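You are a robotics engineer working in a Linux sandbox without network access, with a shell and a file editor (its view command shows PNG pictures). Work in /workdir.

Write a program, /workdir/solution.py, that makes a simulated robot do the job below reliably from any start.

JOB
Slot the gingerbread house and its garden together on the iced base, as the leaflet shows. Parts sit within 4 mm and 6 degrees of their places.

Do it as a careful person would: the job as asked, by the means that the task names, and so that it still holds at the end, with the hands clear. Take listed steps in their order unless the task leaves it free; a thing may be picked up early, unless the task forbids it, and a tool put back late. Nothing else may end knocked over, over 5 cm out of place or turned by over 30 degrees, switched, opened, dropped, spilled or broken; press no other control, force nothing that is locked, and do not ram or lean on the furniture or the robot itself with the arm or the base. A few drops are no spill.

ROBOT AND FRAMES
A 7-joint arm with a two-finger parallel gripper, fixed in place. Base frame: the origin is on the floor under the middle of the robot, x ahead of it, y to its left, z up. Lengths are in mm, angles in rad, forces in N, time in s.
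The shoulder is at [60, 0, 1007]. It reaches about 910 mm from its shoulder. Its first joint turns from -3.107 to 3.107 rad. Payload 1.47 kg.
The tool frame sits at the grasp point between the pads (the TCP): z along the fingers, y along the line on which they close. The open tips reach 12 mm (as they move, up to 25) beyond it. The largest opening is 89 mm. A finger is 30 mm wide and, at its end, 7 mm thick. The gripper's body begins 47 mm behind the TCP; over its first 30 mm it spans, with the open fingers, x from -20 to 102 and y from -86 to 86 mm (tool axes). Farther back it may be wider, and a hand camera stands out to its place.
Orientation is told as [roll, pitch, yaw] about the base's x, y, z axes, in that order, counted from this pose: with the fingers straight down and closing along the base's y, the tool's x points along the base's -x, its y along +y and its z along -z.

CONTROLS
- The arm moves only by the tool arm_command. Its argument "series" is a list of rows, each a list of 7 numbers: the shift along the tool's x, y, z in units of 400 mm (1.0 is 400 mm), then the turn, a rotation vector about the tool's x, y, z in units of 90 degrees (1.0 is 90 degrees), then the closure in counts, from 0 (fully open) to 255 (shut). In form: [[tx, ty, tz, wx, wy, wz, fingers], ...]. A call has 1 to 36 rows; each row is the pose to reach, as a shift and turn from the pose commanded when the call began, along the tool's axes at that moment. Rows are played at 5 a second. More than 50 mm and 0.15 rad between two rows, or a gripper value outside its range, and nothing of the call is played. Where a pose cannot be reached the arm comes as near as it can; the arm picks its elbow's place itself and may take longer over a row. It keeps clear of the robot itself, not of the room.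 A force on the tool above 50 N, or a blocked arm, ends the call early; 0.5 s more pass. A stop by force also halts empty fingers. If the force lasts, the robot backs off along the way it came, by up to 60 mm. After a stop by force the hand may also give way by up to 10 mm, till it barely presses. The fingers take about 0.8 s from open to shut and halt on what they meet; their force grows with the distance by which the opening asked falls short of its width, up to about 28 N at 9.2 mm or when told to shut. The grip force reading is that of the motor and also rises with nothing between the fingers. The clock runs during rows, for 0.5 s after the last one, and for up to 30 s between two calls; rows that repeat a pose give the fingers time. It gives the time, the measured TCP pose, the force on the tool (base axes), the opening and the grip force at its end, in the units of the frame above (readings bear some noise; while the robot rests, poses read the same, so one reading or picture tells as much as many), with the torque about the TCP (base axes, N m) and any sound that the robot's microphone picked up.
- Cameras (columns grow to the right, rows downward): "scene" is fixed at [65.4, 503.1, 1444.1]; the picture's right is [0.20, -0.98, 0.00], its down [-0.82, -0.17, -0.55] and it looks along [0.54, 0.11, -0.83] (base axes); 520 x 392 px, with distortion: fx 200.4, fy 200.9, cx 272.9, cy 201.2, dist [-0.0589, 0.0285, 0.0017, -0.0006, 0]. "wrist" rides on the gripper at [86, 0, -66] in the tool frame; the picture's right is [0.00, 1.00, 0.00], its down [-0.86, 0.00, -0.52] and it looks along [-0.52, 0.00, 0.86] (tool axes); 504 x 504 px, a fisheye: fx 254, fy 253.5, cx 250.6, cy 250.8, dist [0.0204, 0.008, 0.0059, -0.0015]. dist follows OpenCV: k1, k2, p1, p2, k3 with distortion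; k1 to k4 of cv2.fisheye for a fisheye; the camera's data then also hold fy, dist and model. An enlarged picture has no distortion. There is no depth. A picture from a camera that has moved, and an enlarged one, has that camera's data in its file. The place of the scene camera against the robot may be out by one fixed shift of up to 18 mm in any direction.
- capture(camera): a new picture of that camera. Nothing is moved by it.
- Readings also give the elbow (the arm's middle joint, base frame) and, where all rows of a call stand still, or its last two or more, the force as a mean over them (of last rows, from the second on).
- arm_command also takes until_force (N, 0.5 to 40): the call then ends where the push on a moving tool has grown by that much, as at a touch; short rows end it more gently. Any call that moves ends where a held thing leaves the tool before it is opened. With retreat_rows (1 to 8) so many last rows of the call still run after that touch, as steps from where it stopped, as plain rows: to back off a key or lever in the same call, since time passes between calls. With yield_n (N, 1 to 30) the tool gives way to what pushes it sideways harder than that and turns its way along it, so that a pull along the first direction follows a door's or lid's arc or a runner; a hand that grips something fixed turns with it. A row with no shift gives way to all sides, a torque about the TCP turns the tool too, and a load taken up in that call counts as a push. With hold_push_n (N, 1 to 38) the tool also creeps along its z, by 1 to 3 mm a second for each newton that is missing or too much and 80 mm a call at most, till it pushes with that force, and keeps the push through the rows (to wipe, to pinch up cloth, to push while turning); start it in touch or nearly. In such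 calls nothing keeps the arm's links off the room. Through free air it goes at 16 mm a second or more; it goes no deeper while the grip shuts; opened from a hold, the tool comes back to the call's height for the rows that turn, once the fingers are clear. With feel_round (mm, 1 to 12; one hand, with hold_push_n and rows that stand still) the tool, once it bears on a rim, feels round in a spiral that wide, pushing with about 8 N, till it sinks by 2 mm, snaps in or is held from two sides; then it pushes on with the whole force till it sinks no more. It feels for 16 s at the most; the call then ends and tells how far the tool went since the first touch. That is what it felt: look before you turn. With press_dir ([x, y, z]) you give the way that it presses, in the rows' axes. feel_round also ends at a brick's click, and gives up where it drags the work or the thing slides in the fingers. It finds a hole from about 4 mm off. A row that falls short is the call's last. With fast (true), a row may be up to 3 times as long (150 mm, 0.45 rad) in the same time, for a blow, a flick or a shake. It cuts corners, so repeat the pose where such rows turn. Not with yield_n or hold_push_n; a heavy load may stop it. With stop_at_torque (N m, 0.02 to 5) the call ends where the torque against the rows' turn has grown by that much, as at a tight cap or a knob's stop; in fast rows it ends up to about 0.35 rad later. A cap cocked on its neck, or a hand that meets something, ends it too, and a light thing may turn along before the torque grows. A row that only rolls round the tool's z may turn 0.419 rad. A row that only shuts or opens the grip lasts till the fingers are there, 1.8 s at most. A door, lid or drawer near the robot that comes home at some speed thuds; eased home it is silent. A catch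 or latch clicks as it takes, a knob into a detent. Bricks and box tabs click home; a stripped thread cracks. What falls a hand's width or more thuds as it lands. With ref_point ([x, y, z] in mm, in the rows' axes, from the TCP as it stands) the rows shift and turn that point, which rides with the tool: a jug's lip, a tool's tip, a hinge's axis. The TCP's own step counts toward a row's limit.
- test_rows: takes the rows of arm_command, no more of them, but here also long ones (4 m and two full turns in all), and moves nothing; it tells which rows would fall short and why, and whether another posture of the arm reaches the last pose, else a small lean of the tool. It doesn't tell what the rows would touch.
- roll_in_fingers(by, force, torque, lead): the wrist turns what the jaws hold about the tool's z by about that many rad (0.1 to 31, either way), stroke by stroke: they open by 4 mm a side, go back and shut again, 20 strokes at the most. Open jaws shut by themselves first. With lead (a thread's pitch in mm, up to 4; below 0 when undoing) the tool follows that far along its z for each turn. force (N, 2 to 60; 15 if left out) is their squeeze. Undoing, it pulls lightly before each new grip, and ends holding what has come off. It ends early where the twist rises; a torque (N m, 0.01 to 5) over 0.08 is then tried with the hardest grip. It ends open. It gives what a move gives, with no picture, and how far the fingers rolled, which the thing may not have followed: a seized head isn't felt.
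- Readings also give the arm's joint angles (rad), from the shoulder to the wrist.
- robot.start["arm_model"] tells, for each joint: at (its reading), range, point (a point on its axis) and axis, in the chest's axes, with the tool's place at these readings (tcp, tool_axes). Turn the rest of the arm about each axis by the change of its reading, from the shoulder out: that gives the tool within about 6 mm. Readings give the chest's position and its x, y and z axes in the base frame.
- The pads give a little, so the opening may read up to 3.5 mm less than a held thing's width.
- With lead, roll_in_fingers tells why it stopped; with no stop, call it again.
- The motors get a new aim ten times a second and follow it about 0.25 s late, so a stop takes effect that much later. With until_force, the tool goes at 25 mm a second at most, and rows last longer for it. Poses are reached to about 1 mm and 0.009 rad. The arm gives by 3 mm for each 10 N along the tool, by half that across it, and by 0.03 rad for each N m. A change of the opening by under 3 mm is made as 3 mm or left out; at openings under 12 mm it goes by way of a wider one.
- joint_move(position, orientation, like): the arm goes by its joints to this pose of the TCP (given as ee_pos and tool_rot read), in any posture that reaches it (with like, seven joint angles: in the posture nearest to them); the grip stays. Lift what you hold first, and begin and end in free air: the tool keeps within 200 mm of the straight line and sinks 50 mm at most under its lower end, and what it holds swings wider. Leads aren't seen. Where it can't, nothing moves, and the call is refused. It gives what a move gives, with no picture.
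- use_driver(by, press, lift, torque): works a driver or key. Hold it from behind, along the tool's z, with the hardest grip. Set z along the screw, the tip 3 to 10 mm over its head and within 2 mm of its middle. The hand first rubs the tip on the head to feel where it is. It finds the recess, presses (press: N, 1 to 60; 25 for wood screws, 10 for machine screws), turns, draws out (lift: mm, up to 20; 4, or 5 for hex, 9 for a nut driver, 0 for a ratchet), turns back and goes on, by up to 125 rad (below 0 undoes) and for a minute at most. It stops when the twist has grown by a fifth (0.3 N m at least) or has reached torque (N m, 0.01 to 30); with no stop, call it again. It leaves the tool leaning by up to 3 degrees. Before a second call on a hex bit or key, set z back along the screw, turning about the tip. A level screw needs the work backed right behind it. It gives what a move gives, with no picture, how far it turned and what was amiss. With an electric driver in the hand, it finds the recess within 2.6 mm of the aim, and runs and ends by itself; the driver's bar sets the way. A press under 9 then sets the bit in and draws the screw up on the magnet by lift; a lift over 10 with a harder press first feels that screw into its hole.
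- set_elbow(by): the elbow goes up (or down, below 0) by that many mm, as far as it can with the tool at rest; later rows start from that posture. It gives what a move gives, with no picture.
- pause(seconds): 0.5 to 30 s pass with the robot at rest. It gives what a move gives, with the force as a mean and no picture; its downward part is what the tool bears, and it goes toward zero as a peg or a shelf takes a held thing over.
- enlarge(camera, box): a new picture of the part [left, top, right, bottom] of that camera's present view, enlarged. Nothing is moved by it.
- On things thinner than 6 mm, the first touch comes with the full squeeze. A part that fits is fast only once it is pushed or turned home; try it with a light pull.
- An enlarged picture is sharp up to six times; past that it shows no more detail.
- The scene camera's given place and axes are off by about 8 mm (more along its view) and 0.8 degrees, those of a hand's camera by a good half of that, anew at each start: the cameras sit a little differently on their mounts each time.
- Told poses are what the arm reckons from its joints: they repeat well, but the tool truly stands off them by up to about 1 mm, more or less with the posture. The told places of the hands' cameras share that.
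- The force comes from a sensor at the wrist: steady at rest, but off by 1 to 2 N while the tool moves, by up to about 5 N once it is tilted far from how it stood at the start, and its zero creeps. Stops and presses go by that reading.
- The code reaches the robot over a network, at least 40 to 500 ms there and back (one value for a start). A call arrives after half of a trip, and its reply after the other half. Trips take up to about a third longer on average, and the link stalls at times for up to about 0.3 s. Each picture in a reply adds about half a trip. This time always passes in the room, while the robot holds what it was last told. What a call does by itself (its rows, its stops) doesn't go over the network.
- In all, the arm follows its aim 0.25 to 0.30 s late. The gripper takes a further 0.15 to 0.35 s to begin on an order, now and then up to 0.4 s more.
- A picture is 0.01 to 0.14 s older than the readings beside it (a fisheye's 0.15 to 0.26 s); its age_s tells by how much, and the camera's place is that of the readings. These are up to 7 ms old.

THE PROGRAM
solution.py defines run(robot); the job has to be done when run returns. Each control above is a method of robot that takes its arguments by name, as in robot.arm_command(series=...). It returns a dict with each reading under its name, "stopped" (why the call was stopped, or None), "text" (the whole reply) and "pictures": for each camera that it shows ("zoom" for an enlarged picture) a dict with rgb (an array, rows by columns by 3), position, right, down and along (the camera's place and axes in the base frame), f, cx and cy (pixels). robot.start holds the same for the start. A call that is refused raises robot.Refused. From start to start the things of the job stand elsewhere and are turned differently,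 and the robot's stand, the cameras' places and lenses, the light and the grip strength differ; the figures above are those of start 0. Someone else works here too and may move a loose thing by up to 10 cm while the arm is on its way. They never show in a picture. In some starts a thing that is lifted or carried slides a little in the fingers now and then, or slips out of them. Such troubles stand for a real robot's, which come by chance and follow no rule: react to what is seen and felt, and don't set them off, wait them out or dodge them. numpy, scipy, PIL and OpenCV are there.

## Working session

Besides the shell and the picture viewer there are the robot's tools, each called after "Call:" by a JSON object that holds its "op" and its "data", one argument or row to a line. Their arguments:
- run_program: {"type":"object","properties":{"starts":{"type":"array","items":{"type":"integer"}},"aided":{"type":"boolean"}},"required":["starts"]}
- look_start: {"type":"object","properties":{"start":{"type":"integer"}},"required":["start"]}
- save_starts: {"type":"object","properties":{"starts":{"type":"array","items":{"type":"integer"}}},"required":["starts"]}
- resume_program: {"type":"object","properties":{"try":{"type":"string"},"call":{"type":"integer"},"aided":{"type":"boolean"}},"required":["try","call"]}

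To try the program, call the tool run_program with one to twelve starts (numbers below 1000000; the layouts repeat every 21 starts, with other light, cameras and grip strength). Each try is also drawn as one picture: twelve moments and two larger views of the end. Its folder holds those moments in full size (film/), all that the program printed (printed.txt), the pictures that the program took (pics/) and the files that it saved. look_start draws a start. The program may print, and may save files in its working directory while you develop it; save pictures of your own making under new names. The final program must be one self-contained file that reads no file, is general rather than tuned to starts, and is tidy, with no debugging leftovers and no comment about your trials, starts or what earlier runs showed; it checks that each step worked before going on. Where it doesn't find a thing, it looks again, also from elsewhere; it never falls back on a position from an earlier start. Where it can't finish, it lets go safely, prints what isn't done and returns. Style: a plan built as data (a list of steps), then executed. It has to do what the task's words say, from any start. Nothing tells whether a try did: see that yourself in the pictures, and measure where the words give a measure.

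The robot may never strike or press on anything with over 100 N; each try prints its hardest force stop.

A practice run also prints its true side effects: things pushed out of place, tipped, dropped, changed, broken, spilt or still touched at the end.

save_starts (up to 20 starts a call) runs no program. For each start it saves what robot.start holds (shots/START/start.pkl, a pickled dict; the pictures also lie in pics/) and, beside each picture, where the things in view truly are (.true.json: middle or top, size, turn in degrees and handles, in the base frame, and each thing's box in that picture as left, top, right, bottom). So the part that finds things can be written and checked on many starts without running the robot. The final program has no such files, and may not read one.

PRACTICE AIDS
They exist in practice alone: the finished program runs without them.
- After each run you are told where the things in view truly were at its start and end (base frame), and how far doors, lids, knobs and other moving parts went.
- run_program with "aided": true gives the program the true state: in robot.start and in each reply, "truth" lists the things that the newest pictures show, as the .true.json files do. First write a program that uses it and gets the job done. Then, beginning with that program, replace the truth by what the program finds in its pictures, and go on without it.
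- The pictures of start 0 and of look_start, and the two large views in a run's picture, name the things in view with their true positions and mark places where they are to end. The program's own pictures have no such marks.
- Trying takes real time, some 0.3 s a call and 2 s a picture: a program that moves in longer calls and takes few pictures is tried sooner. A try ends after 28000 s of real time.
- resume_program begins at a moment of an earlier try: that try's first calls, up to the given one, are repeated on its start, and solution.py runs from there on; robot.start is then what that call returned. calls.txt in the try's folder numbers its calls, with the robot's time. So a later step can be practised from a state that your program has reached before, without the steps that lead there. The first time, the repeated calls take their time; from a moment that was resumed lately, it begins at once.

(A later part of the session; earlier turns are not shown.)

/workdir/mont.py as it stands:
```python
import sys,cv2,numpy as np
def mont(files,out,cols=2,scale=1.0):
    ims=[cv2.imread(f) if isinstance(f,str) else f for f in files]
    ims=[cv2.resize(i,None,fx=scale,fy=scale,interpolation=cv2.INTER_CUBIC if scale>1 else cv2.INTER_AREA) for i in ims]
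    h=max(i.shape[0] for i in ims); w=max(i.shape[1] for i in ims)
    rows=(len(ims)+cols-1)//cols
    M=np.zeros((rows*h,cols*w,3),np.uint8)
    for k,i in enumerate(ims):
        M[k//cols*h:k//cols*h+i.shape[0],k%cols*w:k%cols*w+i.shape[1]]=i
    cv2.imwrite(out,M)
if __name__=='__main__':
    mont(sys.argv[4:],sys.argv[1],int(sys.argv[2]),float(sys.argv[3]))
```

```bash
cd /workdir; ls; ls dev runs shots; cat dev/lib0.py dev/kin.py dev/xh.py dev/util.py
```

```text
dev
mont.py
pics
runs
shots
solution.py
start0
v
dev:
ba0.py
kin.py
lib0.py
util.py
x1.py
x2.py
x3.py
x4.py
x5.py
x6.py
x7.py
xh.py

runs:
002_start0
003_start0
004_start0
005_start0
006_start0
007_start0
008_start0
009_start1

shots:
0
1
10
2
3
4
5
6
7
8
9
import numpy as np, pickle
from scipy.spatial.transform import Rotation as Rot
R0=np.diag([-1.,1.,-1.])
def unit(v): v=np.asarray(v,float); return v/np.linalg.norm(v)
def rv(v): return Rot.from_rotvec(np.asarray(v,float)).as_matrix()
def rpy2R(r): return Rot.from_euler('xyz',r).as_matrix()@R0
def R2rpy(R): return Rot.from_matrix(R@R0.T).as_euler('xyz')
def Rz(a): return rv([0,0,a])
CAMP=np.array([86.4,0,-66.4]); CAMR=np.array([[0,1,0],[-0.8557,0,-0.5175],[-0.5175,0,0.8557]]).T
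class Kin:
    def __init__(s,start):
        m=start['arm_model']; s.q0=np.array(m['at']); s.rng=np.array(m['range'])
        C=np.array(start['chest axes']).T; c=np.array(start['chest position'])
        s.pt=np.array(m['point'])@C.T+c; s.ax=np.array([unit(C@a) for a in m['axis']])
        s.p0=C@np.array(m['tcp'])+c; U,_,V=np.linalg.svd(C@np.array(m['tool_axes']).T); s.Rt=U@V
    def fk(s,q):
        R=np.eye(3); t=np.zeros(3); P=[];A=[]
        Rs=Rot.from_rotvec(s.ax*(q-s.q0)[:,None]).as_matrix()
        for i in range(7):
            P.append(R@s.pt[i]+t); A.append(R@s.ax[i])
            t=t+R@(s.pt[i]-Rs[i]@s.pt[i]); R=R@Rs[i]
        return R@s.p0+t,R@s.Rt,np.array(P),np.array(A)
    def ik(s,p,R,q,it=60,margin=0.05):
        q=np.array(q,float)
        for k in range(it):
            pc,Rc,P,A=s.fk(q)
            e=np.r_[p-pc,200*Rot.from_matrix(R@Rc.T).as_rotvec()]
            n=np.linalg.norm(e)
            if n<0.05: break
            J=np.vstack([np.cross(A,pc-P).T,200*A.T])
            dq=J.T@np.linalg.solve(J@J.T+(25+n)*np.eye(6),e)
            dq*=min(1,0.4/np.abs(dq).max())
            q=np.clip(q+dq,s.rng[:,0]+margin,s.rng[:,1]-margin)
        return q,n
class Arm:
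    def __init__(s,robot):
        s.r=robot; s.kin=Kin(robot.start) if 'arm_model' in robot.start else None; s.grip=0; s.take(robot.start); s.log=[]
    def take(s,r):
        s.last=r; s.p=np.array(r['ee_pos'],float); s.R=rpy2R(r['tool_rot']); s.q=np.array(r['joint angles']); return r
    def rows(s,p,R,step=40,astep=0.12):
        d=s.R.T@(p-s.p); w=Rot.from_matrix(s.R.T@R).as_rotvec()
        n=int(max(1,np.ceil(np.linalg.norm(d)/step),np.ceil(np.linalg.norm(w)/astep)))
        return [list(np.r_[d*k/n/400,w*k/n/(np.pi/2),s.grip]) for k in range(1,n+1)]
    def move(s,p,R=None,step=40,astep=0.12,**kw):
        R=s.R if R is None else R; p=np.array(p,float)
        while True:
            rows=s.rows(p,R,step,astep)
            r=s.take(s.r.arm_command(series=[[float(x) for x in w] for w in rows[:36]],**kw))
            if len(rows)<=36 or r['stopped']: return r
    def jmove(s,p,R,like=None):
        kw={} if like is None else {'like':[float(x) for x in like]}
        return s.take(s.r.joint_move(position=[float(x) for x in p],orientation=[float(x) for x in R2rpy(R)],**kw))
    def fingers(s,g,n=1):
        s.grip=g; return s.take(s.r.arm_command(series=[[0,0,0,0,0,0,g]]*n))
    def snap(s,tag,box=None):
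        r=s.r.capture(camera='wrist') if box is None else s.r.enlarge(camera='wrist',box=[int(b) for b in box])
        pic=list(r['pictures'].values())[0]
        s.log.append(dict(tag=tag,pic=pic,p=s.p.copy(),R=s.R.copy(),q=s.q.copy(),truth=r.get('truth'),w=s.last['gripper_width'])); return pic
    def save(s): pickle.dump(s.log,open('log.pkl','wb'))
def look_pose(target,dist,az,el,off=0.0):
    """camera at dist from target, looking along azimuth az, el below the horizon"""
    along=np.array([np.cos(az)*np.cos(el),np.sin(az)*np.cos(el),-np.sin(el)])
    right=np.array([-np.sin(az),np.cos(az),0]); down=np.cross(along,right)
    Rc=np.c_[right,down,along]@rv([-off,0,0])
    R=Rc@CAMR.T
    return np.array(target)-dist*along-R@CAMP,R
def project(pic,X):
    X=np.atleast_2d(X)-pic['position']
    x,y,z=X@pic['right'],X@pic['down'],X@pic['along']
    if pic.get('model')=='fisheye':
        r=np.hypot(x,y)+1e-9; t=np.arctan2(r,z); k=pic['dist']
        td=t*(1+k[0]*t**2+k[1]*t**4+k[2]*t**6+k[3]*t**8); a,b=x*td/r,y*td/r
    elif pic.get('model')=='radial':
        a,b=x/z,y/z; r2=a*a+b*b; k1,k2,p1,p2,k3=pic['dist']; s=1+k1*r2+k2*r2**2+k3*r2**3
        a,b=a*s+2*p1*a*b+p2*(r2+2*a*a),b*s+p1*(r2+2*b*b)+2*p2*a*b
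    else: a,b=x/z,y/z
    return np.c_[pic['cx']+pic['f']*a,pic['cy']+pic.get('fy',pic['f'])*b]
def rotations(v):
    """Rotation matrices of an array of rotation vectors."""
    v = np.asarray(v, float)
    return Rot.from_rotvec(v.reshape(-1, 3)).as_matrix().reshape(v.shape + (3,))


class Kinematics:
    """Forward and inverse kinematics of the arm, for many postures at once."""

    def __init__(self, start):
        model = start["arm_model"]
        chest = np.array(start["chest axes"]).T
        origin = np.array(start["chest position"])
        self.zero = np.array(model["at"])
        self.low, self.high = np.array(model["range"]).T
        self.points = np.array(model["point"]) @ chest.T + origin
        self.axes = np.array([unit(chest @ a) for a in model["axis"]])
        self.tcp = chest @ np.array(model["tcp"]) + origin
        self.tool = Rot.from_matrix(chest @ np.array(model["tool_axes"]).T).as_matrix()

    def forward(self, q):
        q = np.atleast_2d(q)
        turns = rotations(self.axes * (q - self.zero)[..., None])
        R = np.tile(np.eye(3), (len(q), 1, 1))
        t = np.zeros((len(q), 3))
        points, axes = [], []
        for i in range(7):
            points.append(R @ self.points[i] + t)
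            axes.append(R @ self.axes[i])
            R = R @ turns[:, i]
            t = points[-1] - R @ self.points[i]
        return R @ self.tcp + t, R @ self.tool, np.stack(points, 1), np.stack(axes, 1)

    def inverse(self, p, R, q, steps=40, margin=0.08):
        """Postures for the poses (p, R), found from the postures q, and by how much each misses."""
        q = np.array(np.atleast_2d(q), float)
        for _ in range(steps):
            tcp, tool, points, axes = self.forward(q)
            turn = Rot.from_matrix(R @ tool.transpose(0, 2, 1)).as_rotvec()
            error = np.concatenate([p - tcp, 200 * turn], 1)
            miss = np.linalg.norm(error, axis=1)
            if miss.max() < 0.1:
                break
            J = np.concatenate([np.cross(axes, tcp[:, None] - points), 200 * axes], 2)
            pinned = ((q <= self.low + margin) | (q >= self.high - margin)) & (_ % 4 > 0)
            J = J * ~pinned[..., None]
            A = J.transpose(0, 2, 1) @ J + (20 + 5 * miss)[:, None, None] * np.eye(6)
            step = (J @ np.linalg.solve(A, error[..., None]))[..., 0]
            step *= np.minimum(1, 0.5 / (np.abs(step).max(1) + 1e-9))[:, None]
            q = np.clip(q + step, self.low + margin, self.high - margin)
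        return q, miss
def solve(a,p,R):
    K=Kinematics(a.r.start); rng=np.random.default_rng(0); n=200
    S=np.c_[np.full(n,np.arctan2(p[1],p[0]-60)),np.full(n,.3),np.zeros(n),np.full(n,1.6),np.zeros(n),np.full(n,1.2),rng.uniform(-3,3,n)]+rng.normal(size=(n,7))*np.linspace(0,1,n)[:,None]
    S[0]=a.q
    q,m=K.inverse(p,R,S)
    if m[0]<.5: return q[0]
    c=abs(q-a.q).sum(1)+2*abs(q[:,2])+1e3*(m>.5)
    return q[c.argmin()] if c.min()<1e3 else None
def goto(a,p,R):
    q=solve(a,p,R)
    if q is None: print('no ik',p); return False
    try: r=a.jmove(p,R,q)
    except a.r.Refused as e: print('refused',e); return False
    return True
def zoom(a,tag,X,half):
    pic=dict(a.r.start['pictures']['wrist'])
    Rc=a.R@CAMR; pic.update(position=a.p+a.R@CAMP,right=Rc[:,0],down=Rc[:,1],along=Rc[:,2])
    u=np.clip(project(pic,X)[0],half,503-half); a.snap(tag,[u[0]-half,u[1]-half,u[0]+half,u[1]+half])
def szoom(a,tag,X,half=33):
    pic=a.r.start['pictures']['scene']; u=np.clip(project(pic,X)[0],[half*1.33,half],[519-half*1.33,391-half])
    r=a.r.enlarge(camera='scene',box=[int(v) for v in (u[0]-half*1.33,u[1]-half,u[0]+half*1.33,u[1]+half)])
    a.log.append(dict(tag=tag,pic=r['pictures']['zoom'],p=a.p.copy(),R=a.R.copy(),w=a.last['gripper_width']))
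def toolR(yaw,lean=0):
    u=np.array([np.cos(yaw),np.sin(yaw),0]); ez=np.array([0,0,1.])
    z=-ez*np.cos(lean)+u*np.sin(lean); x=u*np.cos(lean)+ez*np.sin(lean); return np.c_[x,np.cross(z,x),z]
import sys,json,glob,os,cv2,numpy as np
sys.path.insert(0,'/workdir'); sys.path.insert(0,'/workdir/dev')
from mont import mont
np.set_printoptions(precision=2,suppress=True,linewidth=200)
def loadpic(f):
    d=json.load(open(f[:-4]+'.json'))
    for k in ('position','right','down','along','dist'):
        if k in d: d[k]=np.array(d[k],float)
    d['rgb']=cv2.imread(f)[...,::-1].copy(); d['file']=f; return d
def loadrun(r,kind=''):
    return [loadpic(f) for f in sorted(glob.glob(f'/workdir/runs/{r}/pics/*{kind}.png'),key=lambda f:int(os.path.basename(f).split('_')[0]))]
from lib0 import project,Rz,rv,unit,CAMP,CAMR,pickle
def ortho(pic,O,ex,ey,x0,x1,y0,y1,s):
    xs=np.arange(x0,x1,1/s)+.5/s; ys=np.arange(y1,y0,-1/s)-.5/s
    X,Y=np.meshgrid(xs,ys); P=O+X.reshape(-1,1)*ex+Y.reshape(-1,1)*ey
    u=project(pic,P).astype(np.float32)
    return cv2.remap(np.ascontiguousarray(pic['rgb'][...,::-1]),u[:,0].reshape(X.shape),u[:,1].reshape(X.shape),cv2.INTER_CUBIC)
def grid(im,x0,x1,y0,y1,s,step=10,lab=20):
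    ov=im.copy()
    for x in range(int(np.ceil(x0/step))*step,int(x1)+1,step):
        u=int(round((x-x0)*s-.5)); cv2.line(ov,(u,0),(u,im.shape[0]),(255,255,0),1)
    for y in range(int(np.ceil(y0/step))*step,int(y1)+1,step):
        v=int(round((y1-y)*s-.5)); cv2.line(ov,(0,v),(im.shape[1],v),(255,255,0),1)
    im=cv2.addWeighted(ov,0.3,im,0.7,0)
    for x in range(int(np.ceil(x0/lab))*lab,int(x1)+1,lab): cv2.putText(im,str(x),(int((x-x0)*s)+1,12),0,0.4,(0,255,255),1)
    for y in range(int(np.ceil(y0/lab))*lab,int(y1)+1,lab): cv2.putText(im,str(y),(1,int((y1-y)*s)-2),0,0.4,(0,255,255),1)
    return im
def cam(pic,d,e=np.zeros(6)):
    Rc=np.c_[pic['right'],pic['down'],pic['along']]; q=dict(pic)
    q['position']=pic['position']+Rc@d[:3]+e[:3]; R=rv(e[3:])@Rc@rv(d[3:]); q['right'],q['down'],q['along']=R.T; return q
```

View /workdir/start0/pics/000_scene.png

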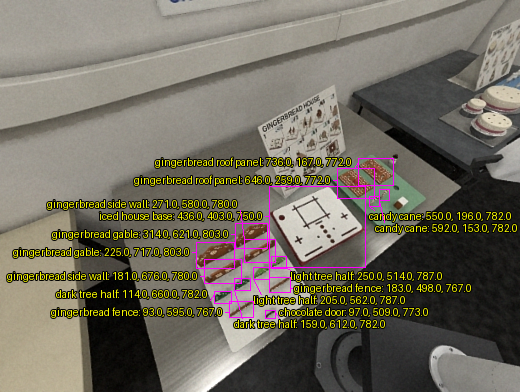

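View /workdir/start0/pics/000_wrist.png

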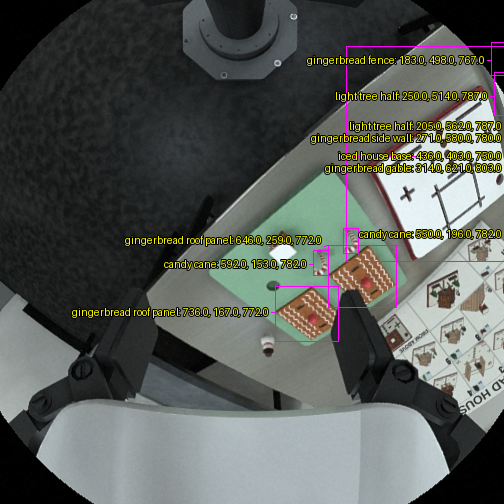

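```bash
cd /workdir; cat mont.py; cat dev/ba0.py; ls v | head -80; ls shots/0 shots/0/pics; for r in runs/00[3578]*; do echo $r; python3 -c "
import pickle,sys
L=pickle.load(open('$r/log.pkl','rb')); print([l['tag'] for l in L])"; done
```

```text
import sys,cv2,numpy as np
def mont(files,out,cols=2,scale=1.0):
    ims=[cv2.imread(f) if isinstance(f,str) else f for f in files]
    ims=[cv2.resize(i,None,fx=scale,fy=scale,interpolation=cv2.INTER_CUBIC if scale>1 else cv2.INTER_AREA) for i in ims]
    h=max(i.shape[0] for i in ims); w=max(i.shape[1] for i in ims)
    rows=(len(ims)+cols-1)//cols
    M=np.zeros((rows*h,cols*w,3),np.uint8)
    for k,i in enumerate(ims):
        M[k//cols*h:k//cols*h+i.shape[0],k%cols*w:k%cols*w+i.shape[1]]=i
    cv2.imwrite(out,M)
if __name__=='__main__':
    mont(sys.argv[4:],sys.argv[1],int(sys.argv[2]),float(sys.argv[3]))
import sys; sys.path.insert(0,'/workdir/dev')
from util import *
from scipy.optimize import least_squares
from scipy.ndimage import map_coordinates,gaussian_filter1d
L=pickle.load(open('runs/003_start0/log.pkl','rb'))[14:]
names='sx sy sl gy0 gy1 gl w dy dl tx ty tl fx fy fl cx cy cr nx ny nr st0 st1 str stz ox oy'.split()
g0=np.array([45,40,113.6,0,80,121.6,7.2,-12,31.6,102,-35,31.6,78,-94,71.6,34,-58,4.5,-112,70,12.3,-32,21,8,0.8,134,109])
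def model(g):
    G=dict(zip(names,g)); P=[];N=[]
    def seg(a,b,n,k):
        t=(np.arange(k)+.5)/k; P.append(np.outer(1-t,np.r_[a,0])+np.outer(t,np.r_[b,0])); N.append(np.tile(np.r_[n,0],(k,1)))
    def rect(x,y,a,b,kx,ky,sg=1):
        for s in(-1,1):
            seg([x-a/2+1.5*(a<200)+20*(a>200),y+s*b/2],[x+a/2-1.5*(a<200)-20*(a>200),y+s*b/2],[0,s*sg],kx); seg([x+s*a/2,y-b/2+1.5+20*(a>200)],[x+s*a/2,y+b/2-1.5-20*(a>200)],[s*sg,0],ky)
    def circ(x,y,r,k,z=0):
        t=np.arange(k)*2*np.pi/k; n=np.c_[np.cos(t),np.sin(t),0*t]; P.append(n*r+[x,y,z]); N.append(n)
    w=G['w']
    for s in(-1,1):
        rect(s*G['sx'],G['sy'],w,G['sl'],3,30); rect(s*G['tx'],G['ty'],w,G['tl'],3,8); rect(s*G['tx'],G['ty'],G['tl'],w,8,3); rect(s*G['fx'],G['fy'],G['fl'],w,20,3); circ(s*G['cx'],G['cy'],G['cr'],12)
    for y in(G['gy0'],G['gy1']): rect(0,y,G['gl'],w,30,3)
    rect(0,G['dy'],G['dl'],w,8,3); circ(G['nx'],G['ny'],G['nr'],24)
    for k in range(4): circ(0,G['st0']-k*G['st1'],G['str'],16,G['stz'])
    rect(0,0,2*G['ox'],2*G['oy'],20,20,-1)
    return np.vstack(P),np.vstack(N)
def cam(pic,d,e):
    Rc=np.c_[pic['right'],pic['down'],pic['along']]; q=dict(pic)
    q['position']=pic['position']+Rc@d[:3]+e[:3]; R=rv(e[3:])@Rc@rv(d[3:]); q['right'],q['down'],q['along']=R.T; return q
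def unpack(x): return x[:6],x[6:10],x[10:34].reshape(4,6),x[34:]
x=np.r_[np.zeros(6),436,403,760,np.radians(-50),np.zeros(24),g0]
def world(b,P): return P@Rz(b[3]).T+b[:3]
x[:3]=[3,0,-4]
for it,rng in enumerate((7,5,3,2,1,0.7,0.7)):
    d,b,e,g=unpack(x); P,N=model(g); M=[]
    for i,l in enumerate(L):
        q=cam(l['pic'],d,e[i//5]); W=world(b,P); Nw=N@Rz(b[3]).T; T=np.cross(Nw,[0,0,1])
        u=project(q,W); t=project(q,W+T*.1)-u; t/=np.linalg.norm(t,axis=1)[:,None]; n=np.c_[t[:,1],-t[:,0]]
        sc=((project(q,W+Nw*.1)-u)*n).sum(1)*10; n*=np.sign(sc)[:,None]; sc=abs(sc)
        ok=(u>12).all(1)&(u<492).all(1); R=int(np.ceil(rng*np.median(sc)))+3
        s=np.arange(-R,R+.01,.5); gr=l['pic']['rgb'][...,1].astype(float)
        pr=sum(map_coordinates(gr,[u[:,1,None]+n[:,1,None]*s+k*t[:,1,None],u[:,0,None]+n[:,0,None]*s+k*t[:,0,None]],order=1) for k in(-1,0,1))/3
        dv=gaussian_filter1d(pr,1.5,axis=1,order=1)
        pk=(dv[:,1:-1]>=dv[:,2:])&(dv[:,1:-1]>dv[:,:-2])&(dv[:,1:-1]>np.maximum(3,.3*dv.max(1))[:,None])
        j=pk.shape[1]-np.argmax(pk[:,::-1],1); ok&=pk.any(1); j=np.clip(j,1,len(s)-2); I=np.arange(len(j))
        a,bb,c=dv[I,j-1],dv[I,j],dv[I,j+1]; off=s[j]+.25*(a-c)/(a-2*bb+c-1e-9)
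        M.append((np.nonzero(ok)[0],(u+n*off[:,None])[ok],n[ok]))
    def res(x):
        d,b,e,g=unpack(x); P,_=model(g); W=world(b,P)
        r=[((project(cam(l['pic'],d,e[i//5]),W[m[0]])-m[1])*m[2]).sum(1) for i,(l,m) in enumerate(zip(L,M))]
        return np.r_[np.concatenate(r),(e/[.5,.5,.5,.001,.001,.001]).ravel()*1,(g-g0)*np.where([n in ("tx","fy","gy1","sx") for n in names],1000,100 if it<3 else .01)]
    o=least_squares(res,x,loss='cauchy',f_scale=max(.5,rng),x_scale='jac',max_nfev=15); x=o.x
    print(it,np.median(abs(o.fun)),len(o.fun))
d,b,e,g=unpack(x); print(d[:3],np.degrees(d[3:]),b[:3],np.degrees(b[3])); print(np.c_[e[:,:3],e[:,3:]*1000]); print({n:round(float(v),2) for n,v in zip(names,g)})
k=0
for m in M: print(round(np.median(abs(o.fun[k:k+len(m[0])])),2),end=' '); k+=len(m[0])
np.save('v/cal0.npy',x)
a.png
b.png
cal0.npy
shots/0:
pics
start.pkl

shots/0/pics:
000_scene.json
000_scene.png
000_scene.true.json
000_wrist.json
000_wrist.png
000_wrist.true.json
runs/003_start0
['leaf', 'leaf', 'leaf', 'leaf', 'leaf', 'leaf', 'leaf', 'leaf', 'leaf', 'leaf', 'leaf', 'leaf', 'leaf', 'base_full', 'base', 'base', 'base', 'base', 'base', 'base', 'base', 'base', 'base', 'base', 'base', 'base', 'base', 'base', 'base', 'base', 'base', 'base', 'base', 'base']
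runs/005_start0
['wall_pre', 'wall_grip', 'wall_hoverfull', 'wall_hover', 'wall_side', 'door_pre', 'door_grip', 'door_hoverfull', 'door_hover', 'gable_pre', 'gable_grip', 'gable_hoverfull', 'gable_hover', 'dark_pre', 'dark_grip', 'dark_hoverfull', 'dark_hover', 'light_pre', 'light_grip', 'light_hoverfull', 'light_hover', 'fence_pre', 'fence_grip', 'fence_hoverfull', 'fence_hover']
runs/007_start0
['gx0', 'gx120', 'gx190', 'gx255', 'gxall', 'gy', 'gyall', 'door_side', 'fence_side', 'dark_side', 'light_side', 'gable_side', 'wall_side']
runs/008_start0
['roof', 'roof', 'roof', 'chim', 'chim', 'chim', 'cane', 'snow', 'snow', 'snow', 'tray', 'leafside', 'up']
```

```bash
cd /workdir; python3 -c "
import sys; sys.path.insert(0,'dev')
from util import *
fs=[glob.glob(f'shots/{i}/pics/*scene.png')[0] for i in range(11)]
mont(fs,'v/sc.png',4,0.95)
fs=[glob.glob(f'shots/{i}/pics/*wrist.png')[0] for i in range(11)]
mont(fs,'v/wr.png',4,0.9)
"
```

```text
(no output)
```

View /workdir/v/sc.png

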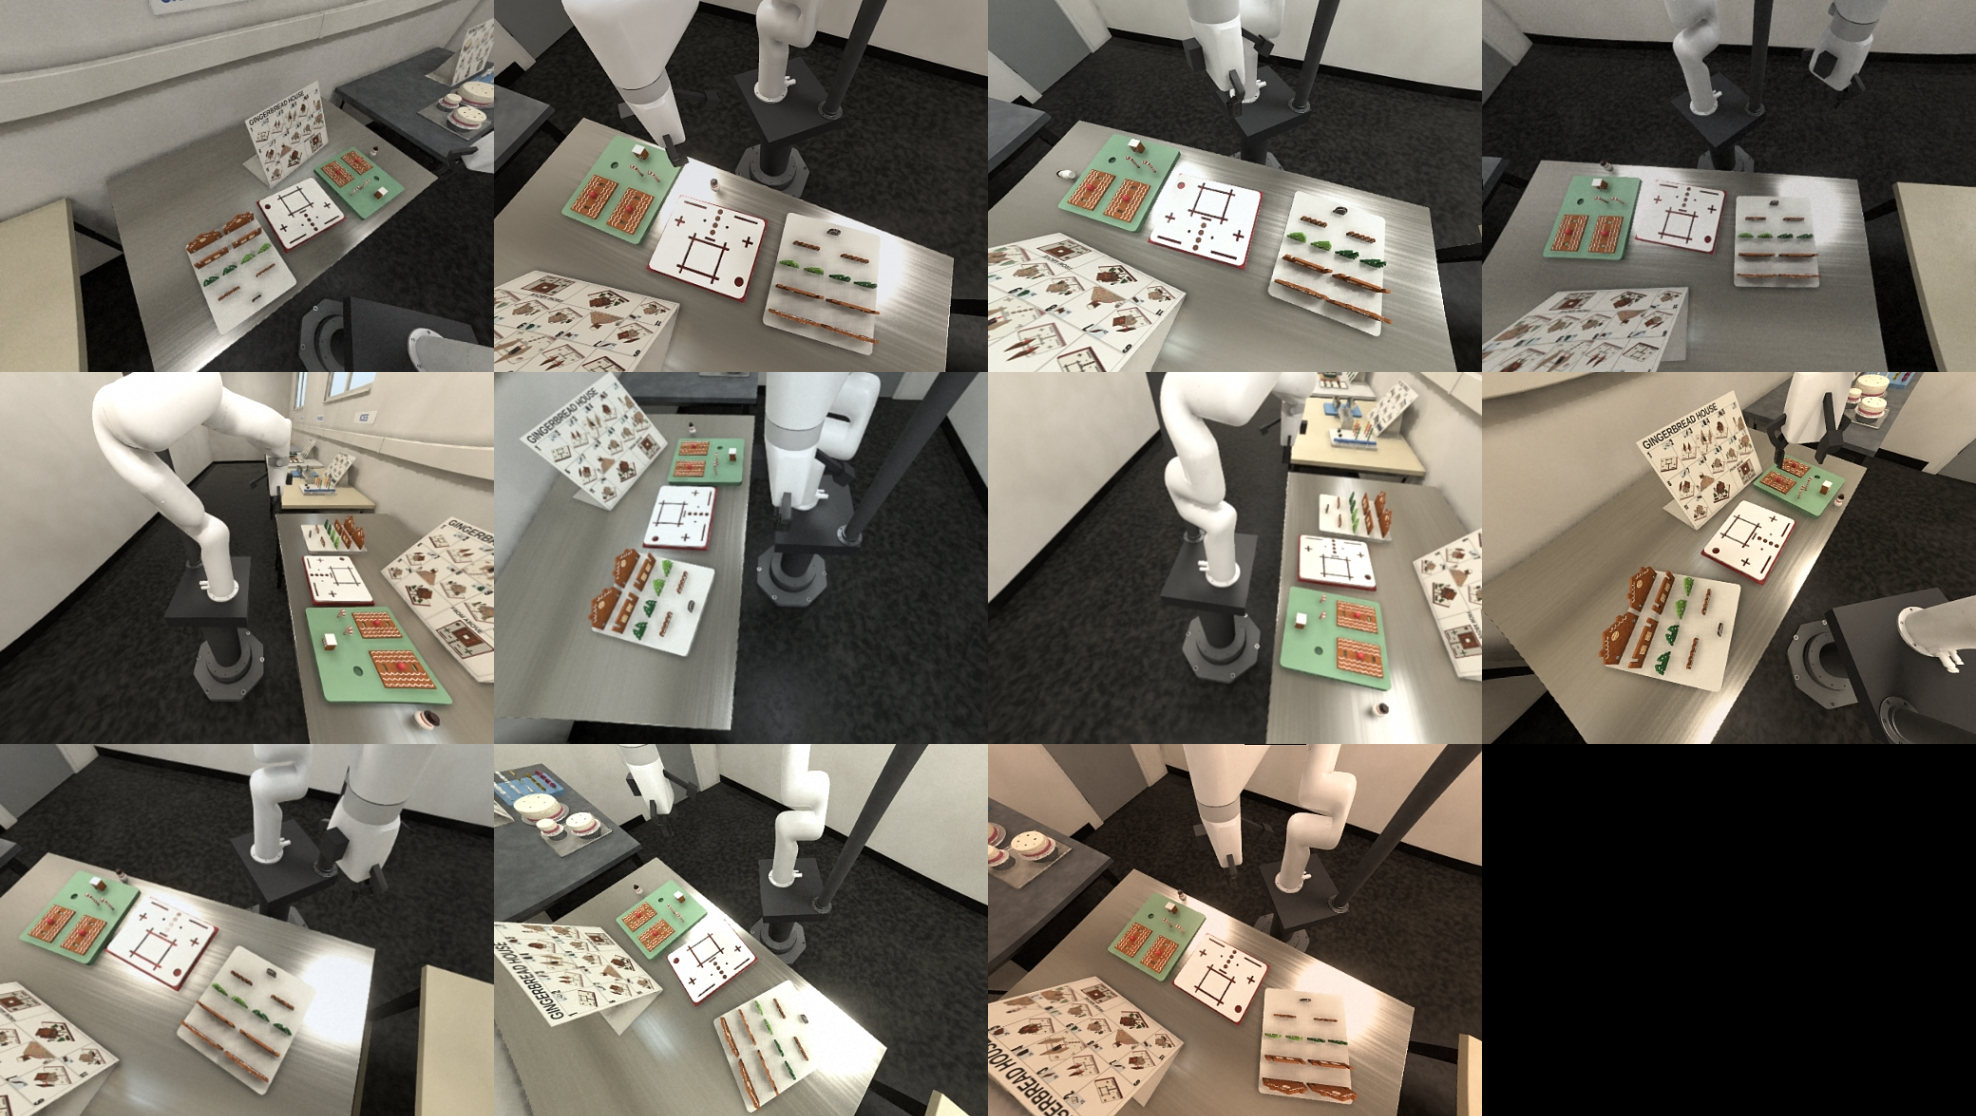

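View /workdir/v/wr.png

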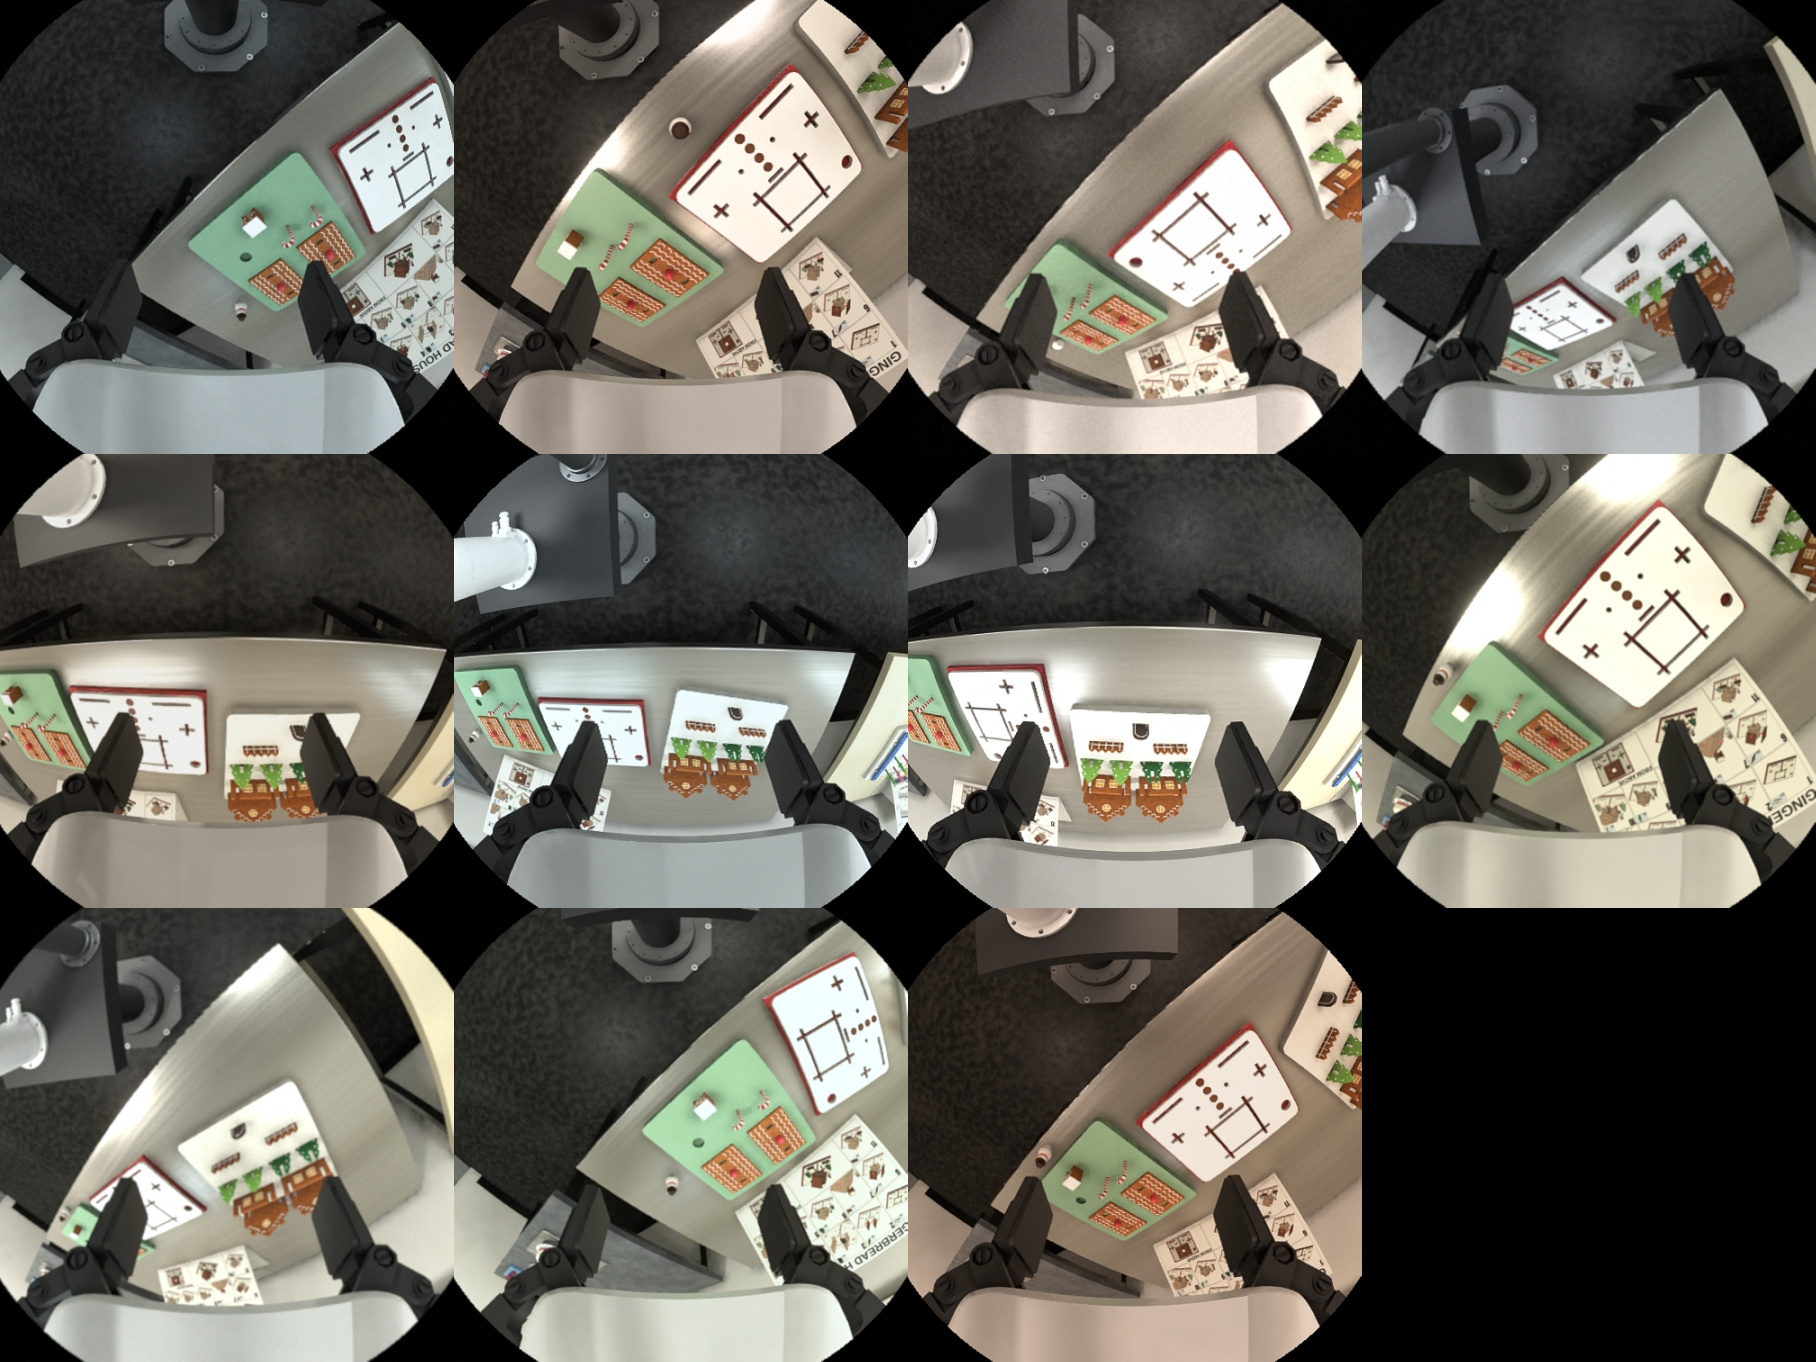

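```bash
cd /workdir; python3 -c "
import sys; sys.path.insert(0,'dev')
from util import *
L=pickle.load(open('runs/005_start0/log.pkl','rb'))
mont([l['pic']['rgb'][...,::-1].copy() for l in L if not l['tag'].endswith('side')][:24],'v/a.png',6,0.66)
L=pickle.load(open('runs/007_start0/log.pkl','rb'))[7:]+pickle.load(open('runs/008_start0/log.pkl','rb'))
mont([l['pic']['rgb'][...,::-1].copy() for l in L],'v/b.png',5,0.78)
"
```

```text
(no output)
```

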